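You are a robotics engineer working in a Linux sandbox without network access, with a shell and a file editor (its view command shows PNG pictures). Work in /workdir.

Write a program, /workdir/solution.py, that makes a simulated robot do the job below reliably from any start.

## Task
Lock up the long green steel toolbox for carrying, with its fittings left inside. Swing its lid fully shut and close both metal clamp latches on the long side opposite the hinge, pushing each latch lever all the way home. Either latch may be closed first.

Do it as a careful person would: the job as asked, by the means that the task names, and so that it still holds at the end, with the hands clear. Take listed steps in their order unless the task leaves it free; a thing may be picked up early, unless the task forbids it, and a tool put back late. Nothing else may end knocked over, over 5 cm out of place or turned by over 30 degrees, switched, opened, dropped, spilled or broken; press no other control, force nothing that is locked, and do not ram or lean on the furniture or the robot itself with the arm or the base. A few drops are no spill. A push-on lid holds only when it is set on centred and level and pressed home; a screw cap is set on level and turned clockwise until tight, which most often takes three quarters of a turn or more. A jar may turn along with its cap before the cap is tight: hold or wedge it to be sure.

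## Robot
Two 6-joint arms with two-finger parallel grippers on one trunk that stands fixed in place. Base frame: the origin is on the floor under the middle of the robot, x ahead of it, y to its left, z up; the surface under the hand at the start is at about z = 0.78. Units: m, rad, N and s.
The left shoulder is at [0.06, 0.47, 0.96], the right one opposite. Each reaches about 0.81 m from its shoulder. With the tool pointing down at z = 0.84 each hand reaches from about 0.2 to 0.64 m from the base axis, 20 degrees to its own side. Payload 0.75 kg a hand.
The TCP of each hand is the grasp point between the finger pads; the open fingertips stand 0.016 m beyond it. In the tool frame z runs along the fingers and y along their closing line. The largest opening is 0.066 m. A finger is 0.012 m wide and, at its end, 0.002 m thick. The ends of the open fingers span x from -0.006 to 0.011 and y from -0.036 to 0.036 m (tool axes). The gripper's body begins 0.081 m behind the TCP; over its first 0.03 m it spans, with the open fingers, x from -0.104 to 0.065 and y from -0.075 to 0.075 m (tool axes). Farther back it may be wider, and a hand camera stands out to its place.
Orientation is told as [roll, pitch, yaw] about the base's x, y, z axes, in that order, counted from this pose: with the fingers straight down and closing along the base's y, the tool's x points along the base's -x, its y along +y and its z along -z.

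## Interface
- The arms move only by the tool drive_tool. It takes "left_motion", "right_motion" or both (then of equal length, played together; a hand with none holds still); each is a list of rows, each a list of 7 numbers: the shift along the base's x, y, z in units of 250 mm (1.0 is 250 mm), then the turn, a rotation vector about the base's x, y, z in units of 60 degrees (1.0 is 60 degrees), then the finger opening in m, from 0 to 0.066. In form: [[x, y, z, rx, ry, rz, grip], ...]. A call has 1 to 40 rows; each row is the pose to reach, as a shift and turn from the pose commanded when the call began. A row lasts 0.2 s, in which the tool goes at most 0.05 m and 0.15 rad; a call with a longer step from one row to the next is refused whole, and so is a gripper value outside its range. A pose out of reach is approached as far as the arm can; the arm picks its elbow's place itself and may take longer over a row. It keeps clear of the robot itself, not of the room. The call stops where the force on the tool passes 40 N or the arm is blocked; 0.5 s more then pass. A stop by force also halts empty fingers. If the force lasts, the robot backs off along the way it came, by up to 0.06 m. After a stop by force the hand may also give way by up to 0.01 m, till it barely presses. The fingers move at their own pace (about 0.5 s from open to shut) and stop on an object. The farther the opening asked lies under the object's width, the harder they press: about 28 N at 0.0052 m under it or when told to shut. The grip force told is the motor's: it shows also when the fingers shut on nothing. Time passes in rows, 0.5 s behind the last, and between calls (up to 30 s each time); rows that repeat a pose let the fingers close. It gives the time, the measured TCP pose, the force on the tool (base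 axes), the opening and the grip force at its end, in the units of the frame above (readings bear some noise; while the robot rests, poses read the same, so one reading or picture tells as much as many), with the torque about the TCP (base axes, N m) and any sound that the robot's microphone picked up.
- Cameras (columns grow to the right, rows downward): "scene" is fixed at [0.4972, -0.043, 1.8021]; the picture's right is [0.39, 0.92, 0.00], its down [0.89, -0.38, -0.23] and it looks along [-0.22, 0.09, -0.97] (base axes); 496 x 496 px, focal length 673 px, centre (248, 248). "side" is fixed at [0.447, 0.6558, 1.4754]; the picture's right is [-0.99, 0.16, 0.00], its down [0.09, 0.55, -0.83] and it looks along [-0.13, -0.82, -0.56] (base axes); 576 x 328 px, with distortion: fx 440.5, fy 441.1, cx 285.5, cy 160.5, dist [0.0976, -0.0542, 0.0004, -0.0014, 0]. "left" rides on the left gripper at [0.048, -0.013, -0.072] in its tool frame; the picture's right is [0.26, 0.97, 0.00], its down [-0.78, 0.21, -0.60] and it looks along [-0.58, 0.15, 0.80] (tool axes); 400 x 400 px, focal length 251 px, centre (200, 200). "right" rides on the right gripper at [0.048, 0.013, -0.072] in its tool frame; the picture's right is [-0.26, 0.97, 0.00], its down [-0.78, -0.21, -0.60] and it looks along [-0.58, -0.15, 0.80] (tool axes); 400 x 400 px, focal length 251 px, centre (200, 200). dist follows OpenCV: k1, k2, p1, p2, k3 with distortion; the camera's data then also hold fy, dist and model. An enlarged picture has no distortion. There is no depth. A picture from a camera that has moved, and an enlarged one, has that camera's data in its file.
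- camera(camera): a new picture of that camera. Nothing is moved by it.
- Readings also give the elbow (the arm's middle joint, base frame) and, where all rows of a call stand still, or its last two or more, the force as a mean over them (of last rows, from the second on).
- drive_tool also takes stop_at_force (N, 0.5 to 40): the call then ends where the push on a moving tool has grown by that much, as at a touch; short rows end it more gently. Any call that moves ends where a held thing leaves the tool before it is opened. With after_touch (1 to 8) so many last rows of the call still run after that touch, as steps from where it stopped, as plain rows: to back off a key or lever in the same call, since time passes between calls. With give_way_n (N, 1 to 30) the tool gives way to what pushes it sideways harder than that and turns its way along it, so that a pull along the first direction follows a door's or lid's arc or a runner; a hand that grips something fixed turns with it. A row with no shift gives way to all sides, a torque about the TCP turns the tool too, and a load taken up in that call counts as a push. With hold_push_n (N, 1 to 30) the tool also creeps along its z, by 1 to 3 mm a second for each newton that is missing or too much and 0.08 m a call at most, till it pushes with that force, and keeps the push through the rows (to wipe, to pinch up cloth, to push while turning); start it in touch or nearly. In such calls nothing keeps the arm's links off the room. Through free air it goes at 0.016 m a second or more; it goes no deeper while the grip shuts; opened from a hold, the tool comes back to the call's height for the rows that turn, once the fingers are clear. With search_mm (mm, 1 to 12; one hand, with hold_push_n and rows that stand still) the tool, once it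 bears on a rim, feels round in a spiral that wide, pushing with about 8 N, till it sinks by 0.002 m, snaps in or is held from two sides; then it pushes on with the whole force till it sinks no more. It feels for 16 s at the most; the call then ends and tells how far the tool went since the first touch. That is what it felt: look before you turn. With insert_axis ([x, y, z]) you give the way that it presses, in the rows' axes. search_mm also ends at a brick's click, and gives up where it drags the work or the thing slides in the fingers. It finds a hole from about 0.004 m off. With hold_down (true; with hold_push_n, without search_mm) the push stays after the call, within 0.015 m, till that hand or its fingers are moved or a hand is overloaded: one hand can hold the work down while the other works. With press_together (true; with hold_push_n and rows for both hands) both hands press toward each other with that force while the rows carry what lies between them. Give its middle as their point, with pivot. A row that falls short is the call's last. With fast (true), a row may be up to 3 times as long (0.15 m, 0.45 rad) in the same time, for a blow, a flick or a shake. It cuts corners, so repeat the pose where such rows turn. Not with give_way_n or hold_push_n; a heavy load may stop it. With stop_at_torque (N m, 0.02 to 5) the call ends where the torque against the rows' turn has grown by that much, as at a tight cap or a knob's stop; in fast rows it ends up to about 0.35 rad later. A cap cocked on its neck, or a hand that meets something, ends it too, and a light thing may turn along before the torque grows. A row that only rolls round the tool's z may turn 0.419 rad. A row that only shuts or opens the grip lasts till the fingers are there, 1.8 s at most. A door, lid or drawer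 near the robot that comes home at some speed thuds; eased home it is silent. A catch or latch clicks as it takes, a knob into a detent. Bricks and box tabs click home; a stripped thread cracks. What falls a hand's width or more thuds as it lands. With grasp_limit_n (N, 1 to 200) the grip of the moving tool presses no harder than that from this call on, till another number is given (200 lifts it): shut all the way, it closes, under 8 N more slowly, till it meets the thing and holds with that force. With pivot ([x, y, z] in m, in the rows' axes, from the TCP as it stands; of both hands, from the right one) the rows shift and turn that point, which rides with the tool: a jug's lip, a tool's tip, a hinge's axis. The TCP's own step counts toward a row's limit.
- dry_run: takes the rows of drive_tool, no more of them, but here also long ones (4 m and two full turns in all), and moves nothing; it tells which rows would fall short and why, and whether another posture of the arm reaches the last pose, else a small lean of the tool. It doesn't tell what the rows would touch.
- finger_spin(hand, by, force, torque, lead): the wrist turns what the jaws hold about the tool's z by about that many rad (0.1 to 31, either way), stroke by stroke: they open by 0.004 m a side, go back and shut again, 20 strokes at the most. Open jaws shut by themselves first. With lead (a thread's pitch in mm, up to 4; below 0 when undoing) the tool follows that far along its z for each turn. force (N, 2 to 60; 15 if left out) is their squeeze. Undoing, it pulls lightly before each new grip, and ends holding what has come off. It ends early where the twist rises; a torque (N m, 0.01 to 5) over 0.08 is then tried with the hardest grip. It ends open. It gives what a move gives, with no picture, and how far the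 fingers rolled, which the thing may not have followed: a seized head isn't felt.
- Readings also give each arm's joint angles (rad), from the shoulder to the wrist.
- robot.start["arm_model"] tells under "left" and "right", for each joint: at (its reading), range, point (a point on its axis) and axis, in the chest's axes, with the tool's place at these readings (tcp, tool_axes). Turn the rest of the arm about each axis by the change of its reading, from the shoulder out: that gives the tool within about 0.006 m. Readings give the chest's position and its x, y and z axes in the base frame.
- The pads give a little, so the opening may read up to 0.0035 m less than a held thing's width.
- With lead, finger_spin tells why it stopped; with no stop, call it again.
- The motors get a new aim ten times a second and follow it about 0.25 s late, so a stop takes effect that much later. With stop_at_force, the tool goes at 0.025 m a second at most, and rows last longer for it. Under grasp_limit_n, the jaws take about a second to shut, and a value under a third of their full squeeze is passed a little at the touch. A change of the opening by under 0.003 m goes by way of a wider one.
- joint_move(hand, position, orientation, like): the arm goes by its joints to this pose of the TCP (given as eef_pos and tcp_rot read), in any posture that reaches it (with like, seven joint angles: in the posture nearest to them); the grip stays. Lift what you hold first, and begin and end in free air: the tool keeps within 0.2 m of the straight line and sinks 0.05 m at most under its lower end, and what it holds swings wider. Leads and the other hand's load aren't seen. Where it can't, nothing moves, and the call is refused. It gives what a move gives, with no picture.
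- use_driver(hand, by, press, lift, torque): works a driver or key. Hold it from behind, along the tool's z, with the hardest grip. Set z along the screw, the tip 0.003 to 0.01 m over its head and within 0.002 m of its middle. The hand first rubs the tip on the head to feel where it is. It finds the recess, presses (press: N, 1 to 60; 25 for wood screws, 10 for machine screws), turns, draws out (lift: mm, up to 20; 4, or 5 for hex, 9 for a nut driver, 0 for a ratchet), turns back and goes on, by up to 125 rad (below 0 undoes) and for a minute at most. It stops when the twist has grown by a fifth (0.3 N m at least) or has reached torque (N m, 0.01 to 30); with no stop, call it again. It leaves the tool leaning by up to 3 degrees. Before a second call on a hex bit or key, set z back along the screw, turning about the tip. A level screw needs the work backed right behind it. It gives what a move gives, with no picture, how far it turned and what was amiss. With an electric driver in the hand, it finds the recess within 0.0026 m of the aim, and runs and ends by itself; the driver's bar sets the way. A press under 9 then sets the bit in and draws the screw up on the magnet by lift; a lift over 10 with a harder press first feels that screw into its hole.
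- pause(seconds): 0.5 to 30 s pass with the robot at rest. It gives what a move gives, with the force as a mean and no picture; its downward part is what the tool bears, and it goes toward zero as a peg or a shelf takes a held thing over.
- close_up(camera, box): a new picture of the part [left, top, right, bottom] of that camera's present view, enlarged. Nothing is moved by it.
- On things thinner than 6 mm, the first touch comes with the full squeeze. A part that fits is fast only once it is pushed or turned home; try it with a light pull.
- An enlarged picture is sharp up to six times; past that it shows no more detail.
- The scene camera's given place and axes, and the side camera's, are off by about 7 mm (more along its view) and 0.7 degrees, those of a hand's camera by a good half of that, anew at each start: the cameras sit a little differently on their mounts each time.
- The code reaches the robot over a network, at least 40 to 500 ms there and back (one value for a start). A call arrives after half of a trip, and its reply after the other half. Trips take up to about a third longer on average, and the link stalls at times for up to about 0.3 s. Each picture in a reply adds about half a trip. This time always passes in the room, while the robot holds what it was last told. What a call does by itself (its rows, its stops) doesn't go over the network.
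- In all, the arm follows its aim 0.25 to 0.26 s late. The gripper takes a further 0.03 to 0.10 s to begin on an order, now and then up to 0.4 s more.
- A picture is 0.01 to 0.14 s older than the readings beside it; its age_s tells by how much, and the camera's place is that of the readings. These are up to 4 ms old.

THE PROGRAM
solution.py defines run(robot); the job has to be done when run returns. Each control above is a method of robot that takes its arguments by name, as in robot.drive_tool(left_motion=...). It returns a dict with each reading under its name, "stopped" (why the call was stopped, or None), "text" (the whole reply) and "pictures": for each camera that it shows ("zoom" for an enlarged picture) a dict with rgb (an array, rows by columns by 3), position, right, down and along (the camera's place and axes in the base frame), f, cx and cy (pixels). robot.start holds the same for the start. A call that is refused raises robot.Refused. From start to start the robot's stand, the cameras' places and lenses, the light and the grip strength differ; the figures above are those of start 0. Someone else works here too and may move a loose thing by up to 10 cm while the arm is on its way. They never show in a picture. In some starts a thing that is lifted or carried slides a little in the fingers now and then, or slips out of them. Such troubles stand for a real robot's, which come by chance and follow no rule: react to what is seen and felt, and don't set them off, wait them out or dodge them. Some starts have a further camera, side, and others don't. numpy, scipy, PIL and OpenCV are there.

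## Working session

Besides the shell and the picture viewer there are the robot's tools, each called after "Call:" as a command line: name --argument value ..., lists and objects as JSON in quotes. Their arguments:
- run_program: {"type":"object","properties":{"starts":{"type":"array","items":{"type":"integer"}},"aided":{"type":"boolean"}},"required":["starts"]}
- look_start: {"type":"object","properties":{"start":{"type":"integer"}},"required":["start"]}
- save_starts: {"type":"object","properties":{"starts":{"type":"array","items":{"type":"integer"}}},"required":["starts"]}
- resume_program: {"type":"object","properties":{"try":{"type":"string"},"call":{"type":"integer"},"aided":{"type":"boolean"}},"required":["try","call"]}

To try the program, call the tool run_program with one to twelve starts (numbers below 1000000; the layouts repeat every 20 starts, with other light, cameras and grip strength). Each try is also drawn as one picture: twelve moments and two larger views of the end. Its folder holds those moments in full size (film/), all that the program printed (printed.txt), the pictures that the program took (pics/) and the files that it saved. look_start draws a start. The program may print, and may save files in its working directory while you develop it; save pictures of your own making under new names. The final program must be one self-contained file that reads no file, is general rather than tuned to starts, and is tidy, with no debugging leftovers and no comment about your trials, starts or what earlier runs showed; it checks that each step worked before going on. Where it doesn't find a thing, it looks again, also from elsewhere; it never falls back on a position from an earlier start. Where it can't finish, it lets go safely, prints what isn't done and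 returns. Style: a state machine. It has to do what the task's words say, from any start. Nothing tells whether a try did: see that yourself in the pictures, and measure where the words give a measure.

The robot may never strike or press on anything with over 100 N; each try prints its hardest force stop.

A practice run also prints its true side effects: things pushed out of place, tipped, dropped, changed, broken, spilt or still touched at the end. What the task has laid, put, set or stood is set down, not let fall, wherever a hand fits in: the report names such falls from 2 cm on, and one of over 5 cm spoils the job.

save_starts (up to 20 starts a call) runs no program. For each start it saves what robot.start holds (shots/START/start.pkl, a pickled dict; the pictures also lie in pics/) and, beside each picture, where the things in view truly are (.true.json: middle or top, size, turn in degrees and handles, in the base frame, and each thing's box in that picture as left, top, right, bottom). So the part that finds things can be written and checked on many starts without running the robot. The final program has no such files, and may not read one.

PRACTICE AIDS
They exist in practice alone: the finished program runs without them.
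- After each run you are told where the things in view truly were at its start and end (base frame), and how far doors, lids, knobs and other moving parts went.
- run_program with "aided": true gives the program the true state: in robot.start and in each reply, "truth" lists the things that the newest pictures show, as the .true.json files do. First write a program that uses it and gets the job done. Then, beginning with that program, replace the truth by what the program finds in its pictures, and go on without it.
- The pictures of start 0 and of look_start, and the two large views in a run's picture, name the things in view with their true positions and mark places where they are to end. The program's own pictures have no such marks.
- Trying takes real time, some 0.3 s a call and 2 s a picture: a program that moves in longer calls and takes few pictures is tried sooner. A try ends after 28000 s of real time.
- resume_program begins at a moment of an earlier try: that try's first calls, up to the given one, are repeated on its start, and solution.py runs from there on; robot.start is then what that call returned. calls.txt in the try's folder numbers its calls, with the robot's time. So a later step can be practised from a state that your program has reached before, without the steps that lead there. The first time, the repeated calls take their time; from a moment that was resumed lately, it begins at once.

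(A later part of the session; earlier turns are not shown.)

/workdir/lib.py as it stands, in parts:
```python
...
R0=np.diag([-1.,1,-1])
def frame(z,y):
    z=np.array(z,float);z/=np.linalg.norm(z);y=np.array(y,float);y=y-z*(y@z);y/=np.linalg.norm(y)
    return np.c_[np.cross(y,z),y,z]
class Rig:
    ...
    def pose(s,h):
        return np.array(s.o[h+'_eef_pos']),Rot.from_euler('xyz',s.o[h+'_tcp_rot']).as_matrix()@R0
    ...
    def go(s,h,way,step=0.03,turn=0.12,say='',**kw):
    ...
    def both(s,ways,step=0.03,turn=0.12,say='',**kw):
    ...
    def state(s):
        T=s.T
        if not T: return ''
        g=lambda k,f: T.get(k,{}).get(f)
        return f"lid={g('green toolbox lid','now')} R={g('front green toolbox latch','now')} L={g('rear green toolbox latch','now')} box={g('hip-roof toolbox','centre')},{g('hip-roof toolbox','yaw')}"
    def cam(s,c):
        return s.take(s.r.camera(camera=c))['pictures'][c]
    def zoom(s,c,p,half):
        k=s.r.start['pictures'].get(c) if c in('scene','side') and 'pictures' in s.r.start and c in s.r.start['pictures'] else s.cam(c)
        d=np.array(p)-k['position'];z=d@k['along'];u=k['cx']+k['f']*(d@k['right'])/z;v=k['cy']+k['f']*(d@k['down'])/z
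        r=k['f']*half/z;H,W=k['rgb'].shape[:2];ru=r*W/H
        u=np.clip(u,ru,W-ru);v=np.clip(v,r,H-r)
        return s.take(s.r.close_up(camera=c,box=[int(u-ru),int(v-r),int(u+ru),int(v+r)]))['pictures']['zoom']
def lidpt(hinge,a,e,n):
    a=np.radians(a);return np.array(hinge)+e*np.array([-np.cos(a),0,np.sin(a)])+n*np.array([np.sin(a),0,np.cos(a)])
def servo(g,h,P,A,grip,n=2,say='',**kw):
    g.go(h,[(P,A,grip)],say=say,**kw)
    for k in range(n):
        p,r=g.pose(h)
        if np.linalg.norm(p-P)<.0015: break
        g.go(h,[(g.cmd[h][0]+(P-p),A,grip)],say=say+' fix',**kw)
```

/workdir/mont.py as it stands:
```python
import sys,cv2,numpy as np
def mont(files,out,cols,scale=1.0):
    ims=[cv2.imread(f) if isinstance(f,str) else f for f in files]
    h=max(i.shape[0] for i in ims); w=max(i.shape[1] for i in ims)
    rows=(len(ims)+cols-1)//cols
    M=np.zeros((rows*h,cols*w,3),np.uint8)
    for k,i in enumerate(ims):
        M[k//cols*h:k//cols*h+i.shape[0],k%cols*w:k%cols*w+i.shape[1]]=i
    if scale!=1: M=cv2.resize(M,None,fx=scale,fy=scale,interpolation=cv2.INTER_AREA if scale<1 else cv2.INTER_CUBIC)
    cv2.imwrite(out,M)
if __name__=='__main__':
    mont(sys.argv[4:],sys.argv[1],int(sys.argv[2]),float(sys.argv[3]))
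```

```bash
cd /workdir; cut -c1-200 runs/006_start3/printed.txt | head -22; ls runs/006_start3/pics/*.png | xargs -n1 basename | tr '\n' ' '; P=runs/006_start3/pics; python3 mont.py v/a.png 4 0.85 $(ls $P/*left.png | sed -n '1,4p;$p') $(ls $P/*zoom.png | sed -n '1,2p;$p')
```

```text
[front] t=36.0 left p=[0.2624 0.133  0.983 ] err=[ 2.4 -2.  13. ] rerr=[ 1.8 -0.1  0.5] F=[1.1, -0.6, 4.0] g=0.0658 lid=-0.0 R=110.0 L=110.0 box=[0.44, 0.048, 0.836],2.0  
[1.461, 0.11, 0.0, 2.004, -1.054, 1.236, 1.969]
[near] t=37.4 left p=[0.2836 0.1265 0.9143] err=[ 0.  -1.2 14.3] rerr=[ 1.9 -0.9  0.2] F=[-1.9, -2.9, 4.7] g=0.0658 lid=-0.0 R=110.0 L=110.0 box=[0.44, 0.048, 0.836],2.0  
[near fix] t=38.3 left p=[0.2844 0.1283 0.8999] err=[ 0.9 -0.6 14.2] rerr=[ 1.8 -0.9  0.1] F=[-0.5, -2.8, 5.5] g=0.0658 lid=-0.0 R=110.0 L=110.0 box=[0.44, 0.048, 0.836],2.0  
[1.405, 0.309, 0.0, 2.068, -1.203, 1.086, 2.213]
[at] t=40.1 left p=[0.3276 0.1319 0.8795] err=[-0.3  2.9 10.3] rerr=[ 2.7 -0.5  0.2] F=[-3.7, 10.1, 4.0] g=0.0453 lid=-0.0 R=110.0 L=110.0 box=[0.44, 0.048, 0.836],2.0  
[at fix] t=41.1 left p=[0.3284 0.1304 0.87  ] err=[ 0.2  4.3 11.2] rerr=[ 2.8 -0.4  0.3] F=[-4.4, 10.1, 5.4] g=0.0453 lid=-0.0 R=110.0 L=110.0 box=[0.44, 0.048, 0.836],2.0  
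[at fix] t=42.0 left p=[0.3286 0.1294 0.8681] err=[ 0.9  4.7 10.1] rerr=[ 2.8 -0.4  0.4] F=[-2.9, 11.9, 4.7] g=0.0453 lid=-0.0 R=110.0 L=110.0 box=[0.44, 0.048, 0.836],2.0  
[pinch] t=45.7 left p=[0.3302 0.1304 0.8678] err=[2.5 5.7 9.8] rerr=[ 2.3 -0.7  1.1] F=[-2.7, 10.1, 5.7] g=0.0245 lid=-0.0 R=110.0 L=110.0 box=[0.441, 0.043, 0.836],3.0  
[a 100] t=46.9 left p=[0.3287 0.1303 0.8715] err=[ 2.2  1.3 -2.7] rerr=[ 3.5 -0.4  0.2] F=[5.4, -13.0, -10.4] g=0.0246 lid=-0.0 R=110.0 L=99.6 box=[0.441, 0.043, 0.836],3.0  
[a 100 fix] t=47.7 left p=[0.3277 0.1306 0.8764] err=[ 3.3  3.  -0.5] rerr=[ 3.5 -0.5  0.3] F=[8.3, -9.8, -9.6] g=0.0245 lid=-0.0 R=110.0 L=88.1 box=[0.441, 0.043, 0.836],3.0  
[a 90] t=48.7 left p=[0.3276 0.1305 0.8773] err=[ 1.5  1.5 -2.1] rerr=[ 3.7 -0.5  0.1] F=[5.4, -13.3, -9.6] g=0.0247 lid=-0.0 R=110.0 L=85.3 box=[0.441, 0.043, 0.836],3.0  
[a 90 fix] t=49.6 left p=[0.3271 0.1307 0.8793] err=[ 2.6  3.3 -2.2] rerr=[ 3.9 -0.6  0. ] F=[6.7, -6.8, -10.3] g=0.0247 lid=-0.0 R=110.0 L=81.1 box=[0.441, 0.043, 0.836],3.0  
[a 80] t=50.6 left p=[0.3269 0.1306 0.8823] err=[ 0.4  1.6 -2.3] rerr=[ 3.7 -0.5 -0.1] F=[4.5, -10.5, -9.9] g=0.0247 lid=-0.0 R=110.0 L=74.1 box=[0.441, 0.043, 0.836],3.0  
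[a 80 fix] t=51.6 left p=[0.3271 0.1305 0.8836] err=[ 0.9  3.2 -3.4] rerr=[ 4.2 -0.4 -0.2] F=[3.5, -2.9, -10.4] g=0.0243 lid=-0.0 R=110.0 L=71.2 box=[0.441, 0.043, 0.836],3.0  
[free] t=53.3 left p=[0.3269 0.1304 0.8858] err=[ 0.7  3.1 -1.2] rerr=[ 3.8 -0.5 -0.1] F=[2.5, -6.5, -8.3] g=0.0453 lid=-0.0 R=110.0 L=70.5 box=[0.441, 0.043, 0.836],3.0  
lid=-0.0 R=110.0 L=70.5 box=[0.441, 0.043, 0.836],3.0
[pinch] t=56.8 left p=[0.3264 0.1307 0.8862] err=[ 0.2  3.4 -0.8] rerr=[ 3.9 -0.3  0.1] F=[2.6, -8.8, -2.1] g=0.024 lid=-0.0 R=110.0 L=69.4 box=[0.441, 0.044, 0.836],3.0  
[a 70] t=57.8 left p=[0.3272 0.1306 0.8884] err=[-0.7  1.6 -1.3] rerr=[ 3.6 -0.4  0.1] F=[2.3, -12.5, -7.7] g=0.0239 lid=-0.0 R=110.0 L=64.7 box=[0.441, 0.044, 0.836],3.0  
[a 70 fix] t=58.6 left p=[0.3273 0.1306 0.8885] err=[-1.3  3.2 -2.5] rerr=[ 3.9 -0.3 -0.1] F=[0.7, -5.6, -8.4] g=0.0239 lid=-0.0 R=110.0 L=64.5 box=[0.441, 0.044, 0.836],3.0  
[a 60] t=59.6 left p=[0.3285 0.1306 0.8917] err=[-1.6  1.5 -2.7] rerr=[ 3.7 -0.3 -0.3] F=[0.2, -9.5, -10.4] g=0.0239 lid=-0.0 R=110.0 L=58.2 box=[0.441, 0.044, 0.836],3.0  
[a 60 fix] t=60.4 left p=[0.3287 0.1306 0.8922] err=[-3.   3.1 -4.9] rerr=[ 4.2 -0.2 -0.6] F=[-0.9, -3.6, -11.9] g=0.0239 lid=-0.0 R=110.0 L=57.1 box=[0.441, 0.044, 0.836],3.0  
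038_zoom.png 039_scene.png 042_left.png 045_left.png 050_left.png 051_side.png 052_zoom.png 054_left.png 058_left.png 061_left.png 064_left.png 065_side.png 067_zoom.png 069_left.png 071_left.png 075_left.png 078_left.png 081_left.png 082_side.png 083_zoom.png 086_left.png 088_left.png 092_left.png 095_left.png 096_side.png 097_zoom.png 099_left.png 
```

View /workdir/v/a.png

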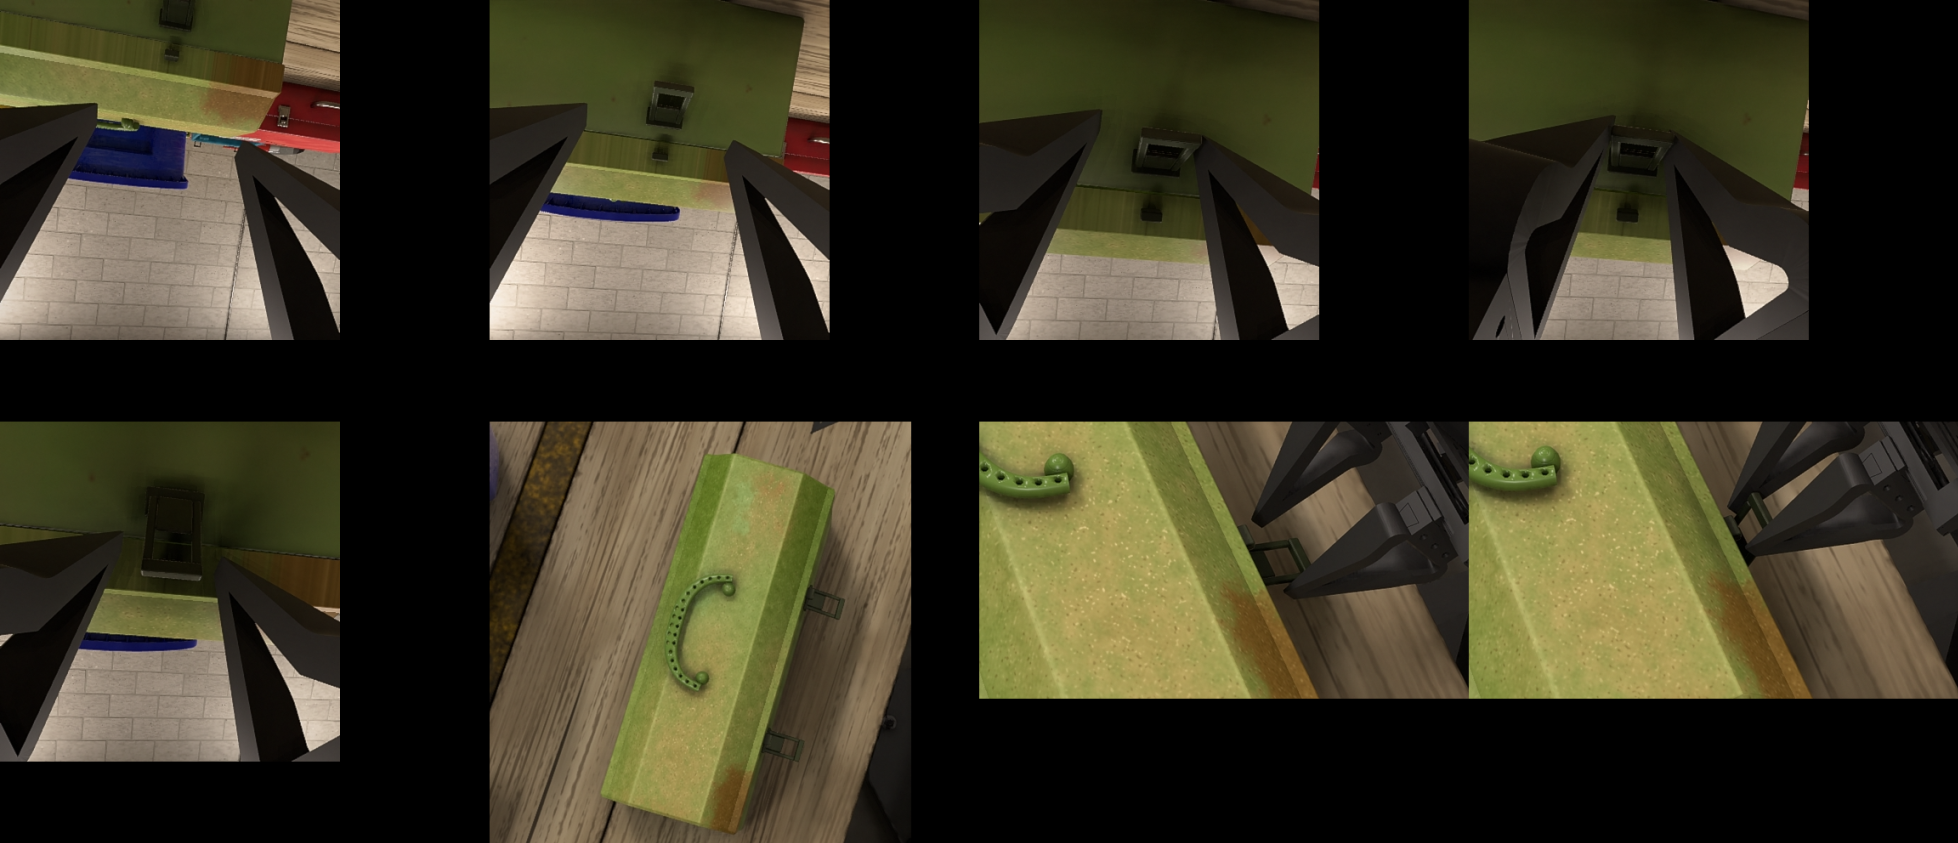

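```bash
cd /workdir; tail -2 runs/006_start3/calls.txt; cat > exp.py <<'E'
def run(robot):
    g=Rig(robot); g.cam('scene'); h='left'
    t=g.T['rear green toolbox latch']; H=np.array(t['pivot']); ey=-np.array(t['axis']); ex=np.cross(ey,[0,0,1]); ez=np.array([0,0,1.])
    A=frame(.82*ex-.57*ez,ey)
    p,A=g.pose(h)
    P=p-.035*ex+.005*ez
    g.go(h,[(P,A,.045),(P,A,0),(P,A,0),(P,A,0)],say='back',grasp_limit_n=200);g.cam(h)
    for k in range(1,16):
        g.go(h,[(P+ex*(.008+.003*k),A,0)],say=f'push {k}');g.cam(h);print('   ',g.state())
        if k%5==0: g.zoom('side',H,.07)
    g.go(h,[(P,A,0)],say='back');g.go(h,[(P,A,.066)],say='back');g.cam(h);g.zoom('side',H,.07);g.cam('scene')
E
cat lib.py exp.py > solution.py
```

```text
85 72.6 s drive_tool
86 72.8 s camera
```

Call:
resume_program --try "006_start3" --call 86 --aided true

```text
start 3: the program ran to its end; ended at 96 s after 45 calls; force stops 0; side effects: none; picture: runs/007_start3/film.png
truly, at the start (base frame, m): green toolbox lid middle [0.586, 0.05, 0.942], turned to 115.0 degrees (shut 0.0, open 115.0); front green toolbox latch middle [0.356, -0.025, 0.87], turned to 110.0 degrees (shut 0.0, open 110.0); rear green toolbox latch middle [0.356, 0.135, 0.87], turned to 110.0 degrees (shut 0.0, open 110.0); compression nut middle [0.429, -0.04, 0.792], turned 19.0 degrees; hip-roof toolbox middle [0.45, 0.05, 0.836], turned 0.0 degrees; thread tape spool middle [0.432, 0.125, 0.791], turned -1.0 degrees; compression nut middle [0.47, -0.09, 0.792], turned -1.0 degrees; toilet flapper middle [0.45, 0.19, 0.799], turned -1.0 degrees; compression nut middle [0.47, 0.01, 0.792], turned 39.0 degrees; thread tape spool middle [0.468, 0.07, 0.791], turned -1.0 degrees
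truly, at the end (base frame, m): green toolbox lid middle [0.449, 0.043, 0.929], turned to -0.0 degrees (shut 0.0, open 115.0); front green toolbox latch middle [0.357, -0.034, 0.87], turned to 110.0 degrees (shut 0.0, open 110.0); rear green toolbox latch middle [0.371, 0.127, 0.894], turned to 0.0 degrees (shut 0.0, open 110.0); green toolbox handle middle [0.478, 0.042, 0.956], turned to 180.0 degrees (shut 0.0, open 180.0); hip-roof toolbox middle [0.449, 0.043, 0.836], turned 1.0 degrees; bit case latch middle [0.592, -0.411, 0.825], turned to -0.0 degrees (shut 0.0, open 100.0); grinding point middle [0.763, -0.28, 0.813], turned -84.0 degrees; bit case lid middle [0.714, -0.397, 0.835], turned to -0.0 degrees (shut 0.0, open 100.0); grinding point middle [0.765, -0.298, 0.813], turned -84.0 degrees; grinding point middle [0.767, -0.316, 0.813], turned -84.0 degrees; grinding point middle [0.769, -0.334, 0.813], turned -84.0 degrees; wooden bit case middle [0.71, -0.398, 0.804], turned -84.0 degrees; tag string middle [0.771, 0.079, 0.977]
truly, parts that move: green toolbox lid turns from 0 (shut) to 115 (open) degrees: 115 at the start, -0 to 115 on the way, -0 at the end; front green toolbox latch turns from 0 (shut) to 110 (open) degrees: 110 at the start, 110 to 110 on the way, 110 at the end; rear green toolbox latch turns from 0 (shut) to 110 (open) degrees: 110 at the start, -0 to 110 on the way, 0 at the end; green toolbox handle turns from 0 (shut) to 180 (open) degrees: 180 at the start, 180 to 180 on the way, 180 at the end; inner red case latch turns from 0 (shut) to 110 (open) degrees: 0 at the start, 0 to 0 on the way, 0 at the end; bit case latch turns from 0 (shut) to 100 (open) degrees: -0 at the start, -0 to -0 on the way, -0 at the end; bit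 case lid turns from 0 (shut) to 100 (open) degrees: -0 at the start, -0 to -0 on the way, -0 at the end; carton end flap turns from -70 (shut) to 40 (open) degrees: -0.1 at the start, -0.1 to -0.1 on the way, -0.1 at the end
  
    lid=-0.0 R=110.0 L=12.3 box=[0.44, 0.044, 0.836],2.0
[push 7] t=84.0 left p=[0.3375 0.1313 0.9175] err=[0.3 0.5 7.7] rerr=[-0.7 -0.2  0.4] F=[-4.0, 5.5, -1.8] g=0.0002 lid=-0.0 R=110.0 L=0.1 box=[0.44, 0.044, 0.836],2.0  ['heard: click']
    lid=-0.0 R=110.0 L=0.1 box=[0.44, 0.044, 0.836],2.0
[push 8] t=85.0 left p=[0.3404 0.1323 0.9175] err=[0.2 1.4 7.7] rerr=[-0.7 -0.2  0.4] F=[-4.3, 6.3, -1.0] g=0.0002 lid=-0.0 R=110.0 L=0.1 box=[0.44, 0.044, 0.836],2.0  
    lid=-0.0 R=110.0 L=0.1 box=[0.44, 0.044, 0.836],2.0
[push 9] t=85.9 left p=[0.3434 0.1318 0.9188] err=[0.2 0.8 9. ] rerr=[-0.9 -0.3  0.4] F=[-6.9, 7.7, 0.2] g=0.0002 lid=-0.0 R=110.0 L=-0.0 box=[0.441, 0.044, 0.836],2.0  
    lid=-0.0 R=110.0 L=-0.0 box=[0.441, 0.044, 0.836],2.0
[push 10] t=87.0 left p=[0.3438 0.1316 0.9189] err=[-2.4  0.5  9.1] rerr=[-0.9 -0.2  0.3] F=[-9.9, 8.2, 1.1] g=0.0002 lid=-0.0 R=110.0 L=-0.0 box=[0.441, 0.044, 0.836],2.0  
    lid=-0.0 R=110.0 L=-0.0 box=[0.441, 0.044, 0.836],2.0
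[push 11] t=88.3 left p=[0.3459 0.1311 0.9196] err=[-3.3 -0.1  9.8] rerr=[-1.1 -0.4  0.2] F=[-11.4, 10.4, 1.8] g=0.0002 lid=-0.0 R=110.0 L=-0.0 box=[0.442, 0.044, 0.836],2.0  
    lid=-0.0 R=110.0 L=-0.0 box=[0.442, 0.044, 0.836],2.0
[push 12] t=89.3 left p=[0.3497 0.1306 0.921 ] err=[-2.5 -0.8 11.2] rerr=[-1.5 -0.5  0.2] F=[-11.6, 11.5, 3.2] g=0.0002 lid=-0.0 R=110.0 L=-0.0 box=[0.444, 0.043, 0.836],2.0  
    lid=-0.0 R=110.0 L=-0.0 box=[0.444, 0.043, 0.836],2.0
[push 13] t=90.3 left p=[0.3522 0.1301 0.9219] err=[-3.  -1.4 12.1] rerr=[-1.5 -0.5  0.2] F=[-12.2, 11.3, 3.2] g=0.0002 lid=-0.0 R=110.0 L=-0.0 box=[0.446, 0.043, 0.836],1.0  
    lid=-0.0 R=110.0 L=-0.0 box=[0.446, 0.043, 0.836],1.0
[push 14] t=91.4 left p=[0.3549 0.13   0.923 ] err=[-3.3 -1.6 13.2] rerr=[-1.6 -0.5  0.2] F=[-11.8, 13.0, 4.1] g=0.0002 lid=-0.0 R=110.0 L=-0.0 box=[0.447, 0.043, 0.836],1.0  
    lid=-0.0 R=110.0 L=-0.0 box=[0.447, 0.043, 0.836],1.0
[push 15] t=92.4 left p=[0.3569 0.13   0.9233] err=[-4.3 -1.7 13.5] rerr=[-1.6 -0.6  0.1] F=[-12.4, 11.3, 4.5] g=0.0002 lid=-0.0 R=110.0 L=-0.0 box=[0.449, 0.043, 0.836],1.0  
    lid=-0.0 R=110.0 L=-0.0 box=[0.449, 0.043, 0.836],1.0
[back] t=93.9 left p=[0.3111 0.127  0.9141] err=[ 2.9 -2.6  4.3] rerr=[-0.3 -0.4  0.1] F=[4.3, -13.3, -6.6] g=0.0002 lid=-0.0 R=110.0 L=0.0 box=[0.449, 0.043, 0.836],1.0  
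[back] t=95.2 left p=[0.3104 0.1277 0.9146] err=[ 2.2 -1.9  4.8] rerr=[-0.3 -0.4  0.3] F=[5.0, -13.4, -5.6] g=0.0661 lid=-0.0 R=110.0 L=0.0 box=[0.449, 0.043, 0.836],1.0
```

```bash
cd /workdir; cut -c1-220 runs/007_start3/printed.txt | grep -v "^   "|head -12; P=runs/007_start3/pics; python3 mont.py v/a.png 4 0.85 $(ls $P/*left.png | sed -n '2p;7p;12p;$p') $(ls $P/*zoom.png | tail -4)
```

```text
[back] t=76.6 left p=[0.3122 0.1278 0.9128] err=[ 4.  -1.8  3. ] rerr=[-0.5 -0.3  0.3] F=[3.9, -10.5, -5.4] g=0.0002 lid=-0.0 R=110.0 L=26.6 box=[0.44, 0.044, 0.836],2.0  
[push 1] t=77.6 left p=[0.3202 0.1312 0.9128] err=[1.  1.2 3. ] rerr=[-0.1 -0.2  0.4] F=[-1.4, -3.0, -5.6] g=0.0002 lid=-0.0 R=110.0 L=26.6 box=[0.44, 0.044, 0.836],2.0  
[push 2] t=78.6 left p=[0.323  0.1318 0.913 ] err=[0.8 1.6 3.2] rerr=[-0.1 -0.2  0.4] F=[-3.1, 2.7, -4.9] g=0.0002 lid=-0.0 R=110.0 L=26.6 box=[0.44, 0.044, 0.836],2.0  
[push 3] t=79.6 left p=[0.326  0.1324 0.9134] err=[0.8 2.1 3.6] rerr=[-0.1 -0.2  0.4] F=[-2.7, 2.3, -5.0] g=0.0002 lid=-0.0 R=110.0 L=26.6 box=[0.44, 0.044, 0.836],2.0  
[push 4] t=80.7 left p=[0.3287 0.1319 0.915 ] err=[0.5 1.5 5.2] rerr=[-0.2 -0.2  0.4] F=[-2.2, 3.4, -4.3] g=0.0002 lid=-0.0 R=110.0 L=23.3 box=[0.44, 0.044, 0.836],2.0  
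[push 5] t=81.7 left p=[0.3313 0.1314 0.9161] err=[0.1 0.9 6.3] rerr=[-0.5 -0.4  0.3] F=[-4.2, 4.0, -1.9] g=0.0002 lid=-0.0 R=110.0 L=18.3 box=[0.44, 0.044, 0.836],2.0  
[push 6] t=83.0 left p=[0.3344 0.1317 0.9164] err=[0.2 1.1 6.6] rerr=[-0.4 -0.3  0.3] F=[-3.0, 3.6, -2.8] g=0.0002 lid=-0.0 R=110.0 L=13.1 box=[0.44, 0.044, 0.836],2.0  
[push 7] t=84.0 left p=[0.3375 0.1313 0.9175] err=[0.3 0.5 7.7] rerr=[-0.7 -0.2  0.4] F=[-4.0, 5.5, -1.8] g=0.0002 lid=-0.0 R=110.0 L=0.1 box=[0.44, 0.044, 0.836],2.0  ['heard: click']
[push 8] t=85.0 left p=[0.3404 0.1323 0.9175] err=[0.2 1.4 7.7] rerr=[-0.7 -0.2  0.4] F=[-4.3, 6.3, -1.0] g=0.0002 lid=-0.0 R=110.0 L=0.1 box=[0.44, 0.044, 0.836],2.0  
[push 9] t=85.9 left p=[0.3434 0.1318 0.9188] err=[0.2 0.8 9. ] rerr=[-0.9 -0.3  0.4] F=[-6.9, 7.7, 0.2] g=0.0002 lid=-0.0 R=110.0 L=-0.0 box=[0.441, 0.044, 0.836],2.0  
[push 10] t=87.0 left p=[0.3438 0.1316 0.9189] err=[-2.4  0.5  9.1] rerr=[-0.9 -0.2  0.3] F=[-9.9, 8.2, 1.1] g=0.0002 lid=-0.0 R=110.0 L=-0.0 box=[0.441, 0.044, 0.836],2.0  
[push 11] t=88.3 left p=[0.3459 0.1311 0.9196] err=[-3.3 -0.1  9.8] rerr=[-1.1 -0.4  0.2] F=[-11.4, 10.4, 1.8] g=0.0002 lid=-0.0 R=110.0 L=-0.0 box=[0.442, 0.044, 0.836],2.0  
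```

View /workdir/v/a.png

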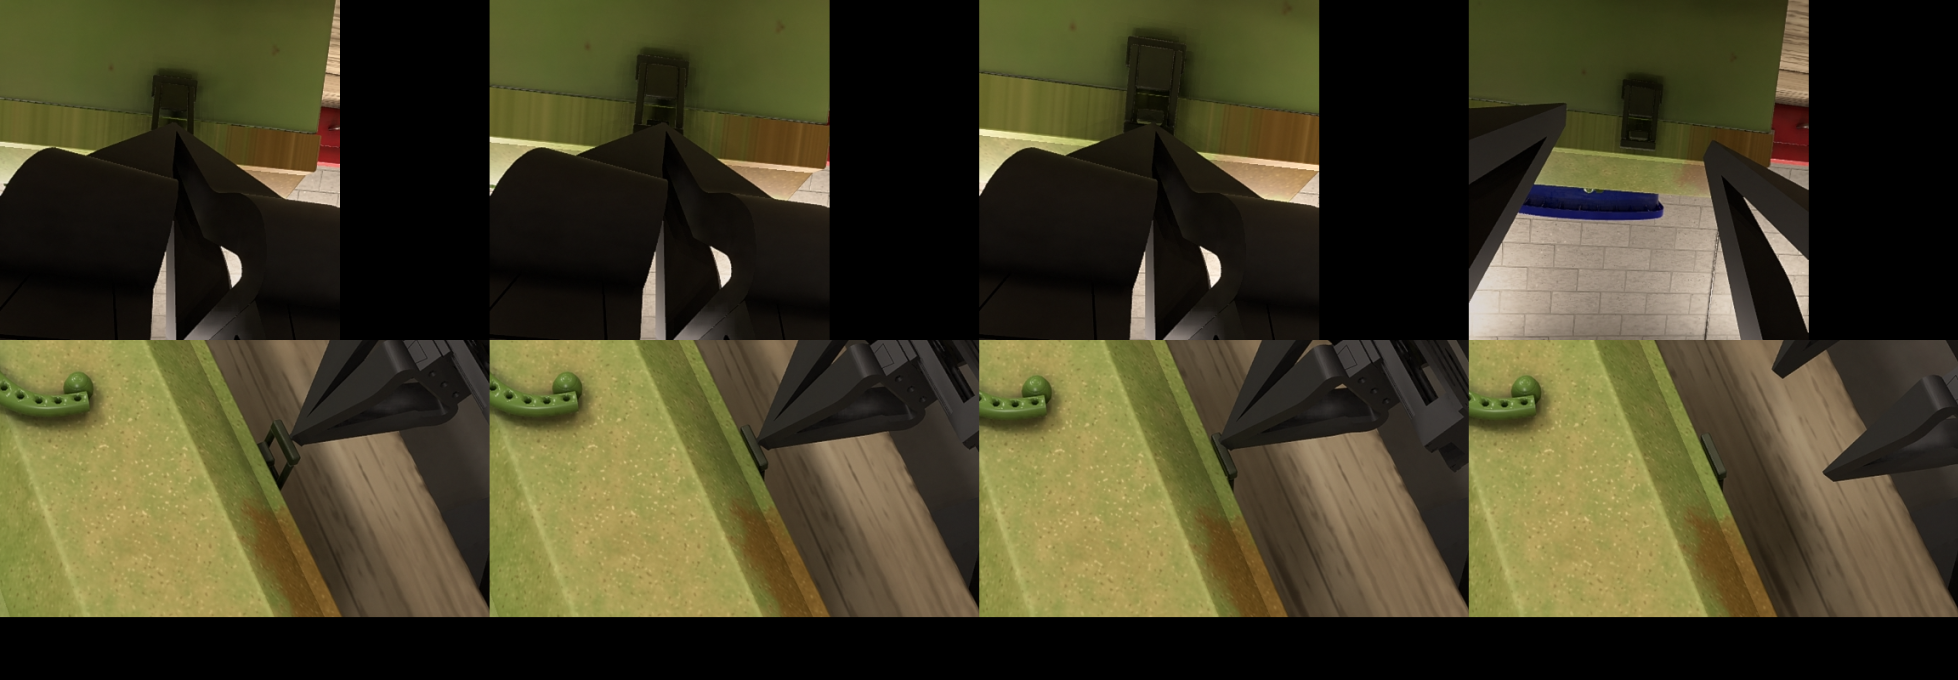

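```bash
cd /workdir; cat > t.py <<'E'
import pickle,numpy as np,cv2
from lib import *
from mont import mont
np.set_printoptions(suppress=True,linewidth=170,precision=4)
ims=[]
for s in range(20):
    st=pickle.load(open(f'shots/{s}/start.pkl','rb'))
    line=f'{s} '
    for h in('left','right'):
        c=st['pictures'][h];p=np.array(st[h+'_eef_pos']);A=Rot.from_euler('xyz',st[h+'_tcp_rot']).as_matrix()@R0
        if h=='left':line+=f"{c['f']} {c['rgb'].shape} {A.T@(c['position']-p)} {A.T@c['along']} "
        if s<4:
            im=cv2.resize(np.clip((c['rgb'][:,:,::-1]/255.)**.6*255,0,255).astype(np.uint8),None,fx=2,fy=2,interpolation=cv2.INTER_CUBIC)
            for x in(-.006,.006,.011):
                for y in(-.033,.033,-.036,.036):
                    d=p+A@[x,y,.016]-c['position'];z=d@c['along']
                    cv2.circle(im,(int(2*(200+c['f']*(d@c['right'])/z)),int(2*(200+c['f']*(d@c['down'])/z))),2,(0,0,255) if x<0 else (0,255,255),-1)
            if h=='left':ims.append(im)
    c=st['pictures']['scene'];print(line,c['f'],c['rgb'].shape,c['position'],c.get('dist'),st['pictures']['side']['rgb'].shape,st['pictures']['side'].get('model'))
mont(ims,'v/a.png',2)
E
python3 t.py
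```

```text
0 251.1 (400, 400, 3) [ 0.0482 -0.0117 -0.0725] [-0.5775  0.1498  0.8025]  672.8 (496, 496, 3) [ 0.4972 -0.043   1.8021] None (328, 576, 3) radial
1 251.1 (400, 400, 3) [ 0.0473 -0.0118 -0.0725] [-0.5757  0.1518  0.8034]  565.2 (496, 496, 3) [ 0.4506 -0.0444  1.814 ] None (328, 576, 3) radial
2 251.1 (400, 400, 3) [ 0.0483 -0.0112 -0.0722] [-0.576   0.1522  0.8032]  681.4 (496, 496, 3) [ 0.4076 -0.0628  1.8171] None (328, 576, 3) radial
3 251.1 (400, 400, 3) [ 0.0492 -0.0118 -0.0726] [-0.5766  0.1523  0.8027]  681.4 (496, 496, 3) [0.2864 0.1954 2.1599] None (328, 576, 3) radial
4 251.1 (400, 400, 3) [ 0.0486 -0.0143 -0.0728] [-0.5784  0.1525  0.8014]  541.0 (496, 496, 3) [0.4071 0.0755 1.8081] None (328, 576, 3) radial
5 251.1 (400, 400, 3) [ 0.0484 -0.0121 -0.0728] [-0.5758  0.1529  0.8032]  525.4 (496, 496, 3) [0.2108 0.0404 1.8116] None (328, 576, 3) radial
6 251.1 (400, 400, 3) [ 0.0474 -0.0121 -0.0729] [-0.5773  0.1526  0.8022]  571.0 (496, 496, 3) [0.3883 0.0202 1.8202] None (328, 576, 3) radial
7 251.1 (400, 400, 3) [ 0.0475 -0.0132 -0.0726] [-0.5759  0.1519  0.8032]  521.0 (496, 496, 3) [0.3455 0.0445 1.8157] None (328, 576, 3) radial
8 251.1 (400, 400, 3) [ 0.0484 -0.0118 -0.0726] [-0.5756  0.1497  0.8039]  681.4 (496, 496, 3) [ 0.4976 -0.0382  2.1617] None (328, 576, 3) radial
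9 251.1 (400, 400, 3) [ 0.047  -0.0126 -0.0728] [-0.5762  0.1522  0.8031]  617.8 (496, 496, 3) [0.4842 0.1147 1.806 ] None (328, 576, 3) radial
10 251.1 (400, 400, 3) [ 0.0492 -0.0124 -0.0725] [-0.5784  0.1507  0.8017]  554.7 (496, 496, 3) [ 0.343  -0.1922  1.8128] None (328, 576, 3) radial
11 251.1 (400, 400, 3) [ 0.0488 -0.0138 -0.0728] [-0.5773  0.1542  0.8018]  564.5 (496, 496, 3) [0.4372 0.171  1.8028] None (328, 576, 3) radial
12 251.1 (400, 400, 3) [ 0.0471 -0.0121 -0.0727] [-0.5753  0.1529  0.8035]  627.0 (496, 496, 3) [ 0.5555 -0.0111  1.7894] None (328, 576, 3) radial
13 251.1 (400, 400, 3) [ 0.0497 -0.0124 -0.0729] [-0.5768  0.1504  0.8028]  577.3 (496, 496, 3) [ 0.3187 -0.0493  1.8212] None (328, 576, 3) radial
14 251.1 (400, 400, 3) [ 0.0487 -0.0139 -0.0729] [-0.5772  0.1511  0.8024]  528.5 (496, 496, 3) [ 0.3185 -0.1147  1.8187] None (328, 576, 3) radial
15 251.1 (400, 400, 3) [ 0.0473 -0.013  -0.0727] [-0.577   0.1498  0.8029]  681.4 (496, 496, 3) [0.5059 0.1237 1.7947] None (328, 576, 3) radial
16 251.1 (400, 400, 3) [ 0.0482 -0.012  -0.0726] [-0.5761  0.1519  0.8031]  539.6 (496, 496, 3) [0.3298 0.0309 1.8167] None (328, 576, 3) radial
17 251.1 (400, 400, 3) [ 0.0488 -0.0139 -0.0728] [-0.5773  0.151   0.8024]  636.5 (496, 496, 3) [ 0.4569 -0.0701  1.8113] None (328, 576, 3) radial
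18 251.1 (400, 400, 3) [ 0.0511 -0.0127 -0.0711] [-0.5754  0.1527  0.8035]  681.0 (496, 496, 3) [ 0.4864 -0.1305  1.7971] None (328, 576, 3) radial
19 251.1 (400, 400, 3) [ 0.0474 -0.0129 -0.0728] [-0.5761  0.1536  0.8028]  640.7 (496, 496, 3) [0.4753 0.2248 1.7791] None (328, 576, 3) radial
```

View /workdir/v/a.png

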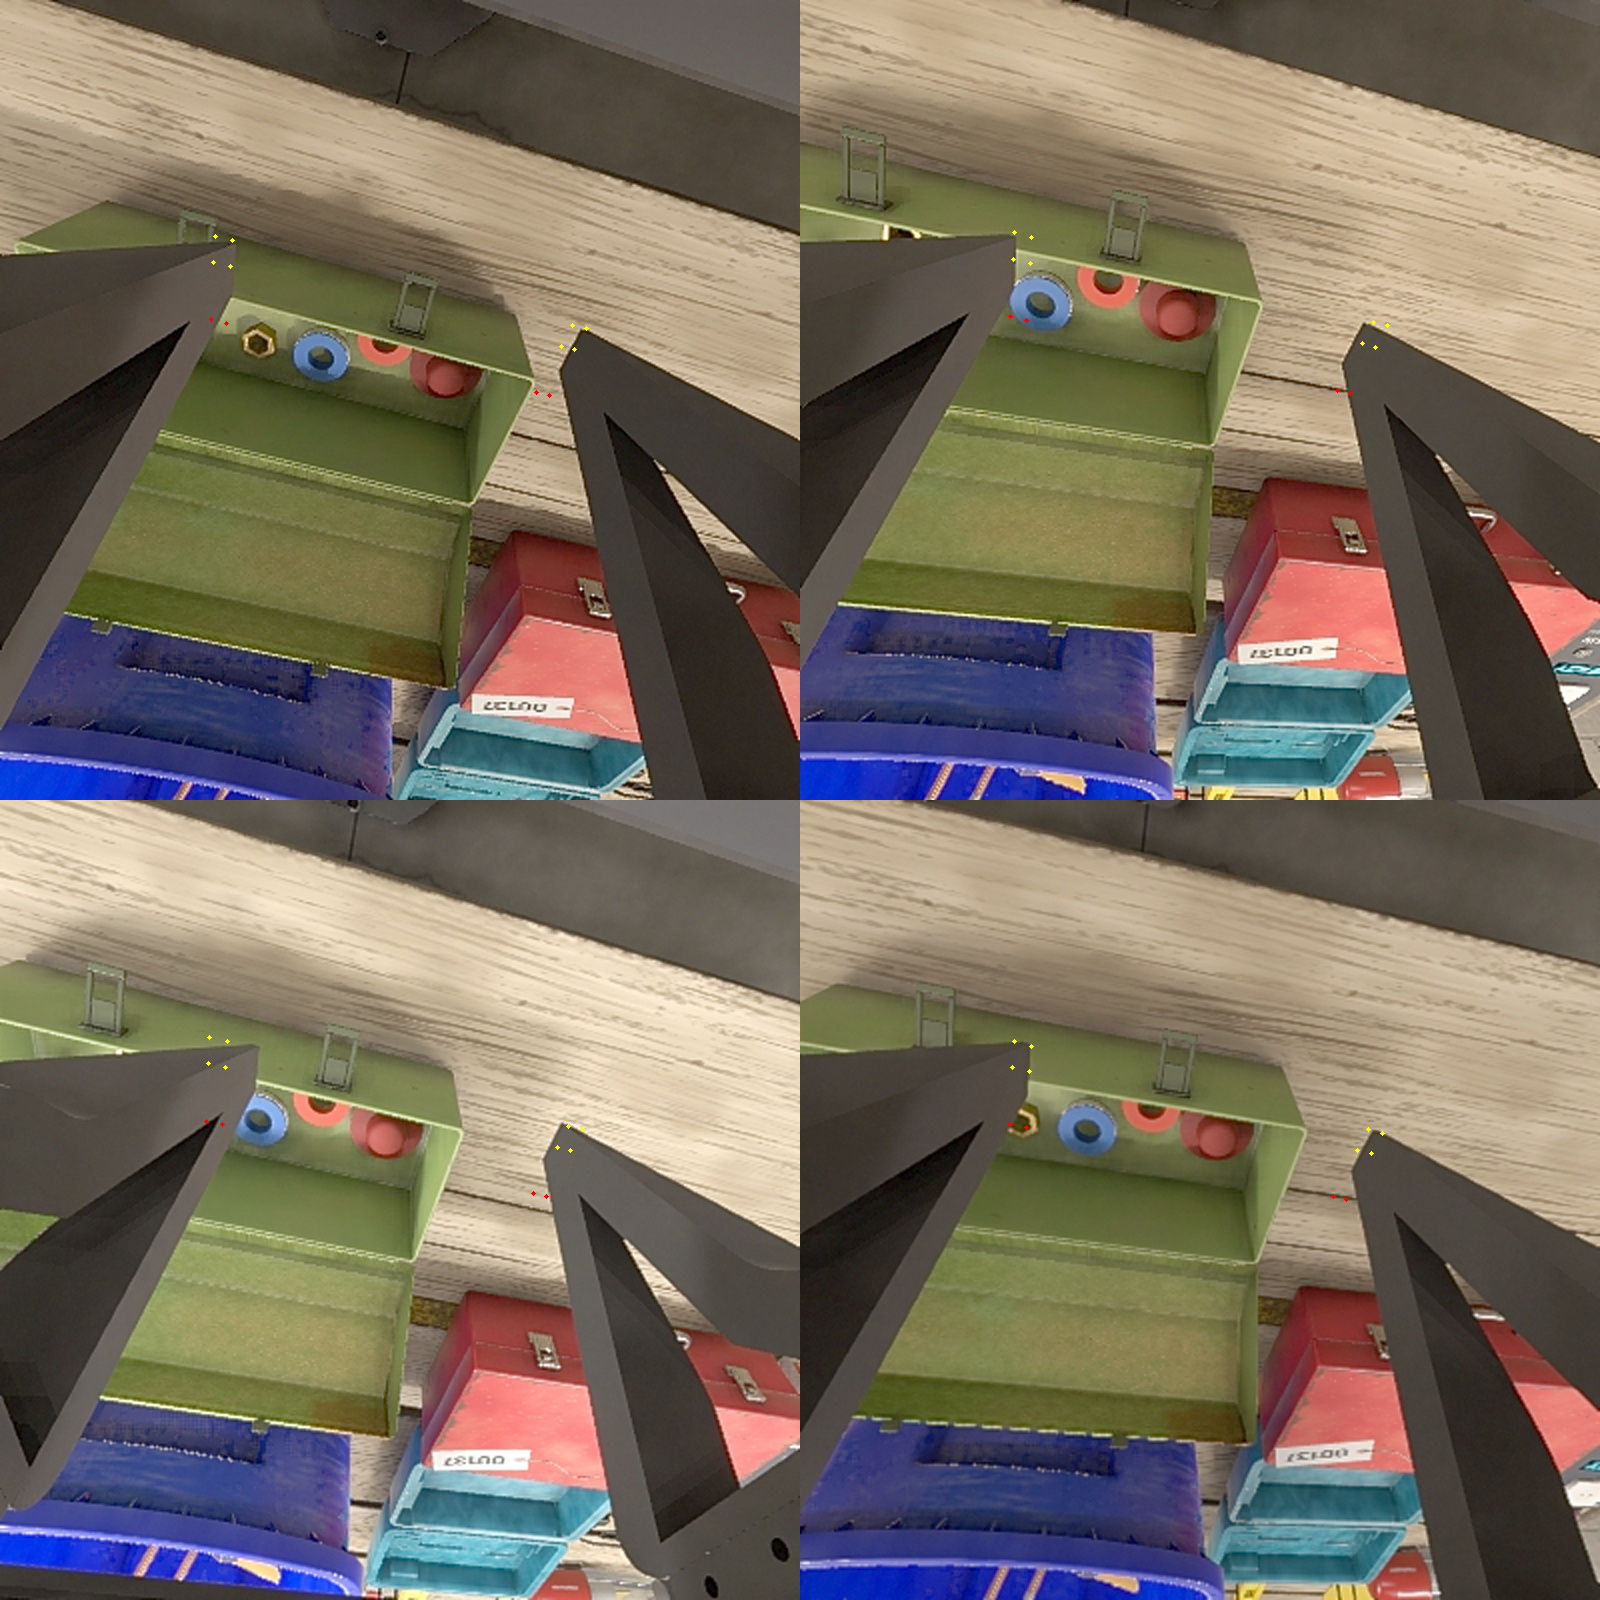

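```bash
cd /workdir; cat > exp.py <<'E'
import pickle
def run(robot):
    g=Rig(robot); log=[]
    def snap(tag,c):
        p=g.cam(c); log.append(dict(tag=tag,cam=c,pic=p,pose=g.pose(c) if c in S else None,truth=dict(g.T),grip=g.o.get(c+'_grip_width'),q=g.o.get(c+'_joint angles')))
    H=np.array(g.T['green toolbox lid']['pivot']); y0=H[1]
    S={'left':1,'right':-1}
    A={h:frame((.45,-.8*s,-.4),(s,0,0)) for h,s in S.items()}
    def L(h,a,dy): return lidpt(H+[0,S[h]*(.187+dy),0],a,.105,.028)-.016*A[h][:,2]
    g.both({h:[([.30,y0+s*.30,1.12],R0,.066)] for h,s in S.items()},say='aside')
    snap('aside','scene')
    g.both({h:[([.45,y0+s*.30,1.1],frame((.4,-.5*s,-1),(s,1,0)),.066),(L(h,115,.09)+[-.03,0,.04],A[h],.066)] for h,s in S.items()},say='far')
    for c in('left','right','scene'): snap('far',c)
    g.both({h:[(L(h,115,.04),A[h],.066)] for h,s in S.items()},say='near')
    for c in('left','right'): snap('near',c)
    g.both({h:[(L(h,115,.04),A[h],0)]*3+[(L(h,115,.01),A[h],0)] for h in S},step=.015,say='shut')
    for c in('left','right'): snap('tips',c)
    dy=-.01
    g.both({h:[(L(h,115,dy),A[h],0)] for h in S},step=.005,say=f'squeeze')
    g.both({h:[(L(h,b,dy),A[h],0) for b in np.linspace(115,10,22)[1:]] for h in S},step=.01,say=f'carry')
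    g.both({h:[(L(h,b,dy),A[h],0) for b in np.linspace(10,-12,15)[1:]] for h in S},step=.01,say=f'seat')
    p={h:g.pose(h)[0] for h in S}
    g.both({h:[(p[h],A[h],0),(p[h]+[0,s*.03,0],A[h],0),(p[h]+[-.02,s*.07,.05],A[h],.066)] for h,s in S.items()},step=.008,say=f'off')
    for c in('left','right','scene'): snap('off',c)
    g.both({h:[([.36,y0+s*.28,1.08],frame((.2,-.3*s,-1),(s*.5,1,0)),.066),([.28,y0+s*.28,1.08],R0,.066)] for h,s in S.items()},say='park')
    snap('park','scene')
    for h,name in(('left','rear'),('right','front')):
        t=g.T[name+' green toolbox latch']; Hh=np.array(t['pivot']); ey=-np.array(t['axis']); ex=np.cross(ey,[0,0,1]); ez=np.array([0,0,1.])
        def K(a,r):
            a=np.radians(a); return Hh+r*(-np.sin(a)*ex+np.cos(a)*ez)
        B=frame(.82*ex-.57*ez,ey)
        g.go(h,[(Hh-.06*ex+.15*ez,frame(.2*ex-ez,ey),.066)],say='above');snap('above',h)
        servo(g,h,K(110,.03)-.06*B[:,2],B,.066,n=1,say='standoff');snap('standoff',h)
        servo(g,h,K(110,.03)-.004*B[:,2],B,.066,n=1,say='at',step=.012);snap('at',h)
        g.go(h,[(*g.cmd[h],0)],grasp_limit_n=5,say='pinch');snap('pinch',h)
        for b in (85,60,35): servo(g,h,K(b,.03)-.004*B[:,2],B,0,n=1,say=f'a {b}',step=.01)
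        g.go(h,[(*g.cmd[h],.066)],say='free');snap('free',h)
        P=Hh+.036*ez-.016*B[:,2]
        servo(g,h,P-.05*ex,B,.066,n=1,say='back',step=.012);snap('back',h)
        g.go(h,[(*g.cmd[h],0)],grasp_limit_n=200,say='shut')
        g.go(h,[(g.cmd[h][0]+.056*ex,B,0)],step=.004,say='push')
        g.go(h,[(g.cmd[h][0]-.056*ex,B,0),(g.cmd[h][0]-.06*ex,B,.066)],step=.02,say='back');snap('pushed',h)
        g.go(h,[(Hh-.06*ex+.15*ez,frame(.2*ex-ez,ey),.066)],say='above');snap('above2',h)
        g.go(h,[([.28,y0+S[h]*.28,1.08],R0,.066)],say='park')
    snap('end','scene')
    pickle.dump(log,open('log.pkl','wb'))
E
cat lib.py exp.py > solution.py
```

```text
(no output)
```

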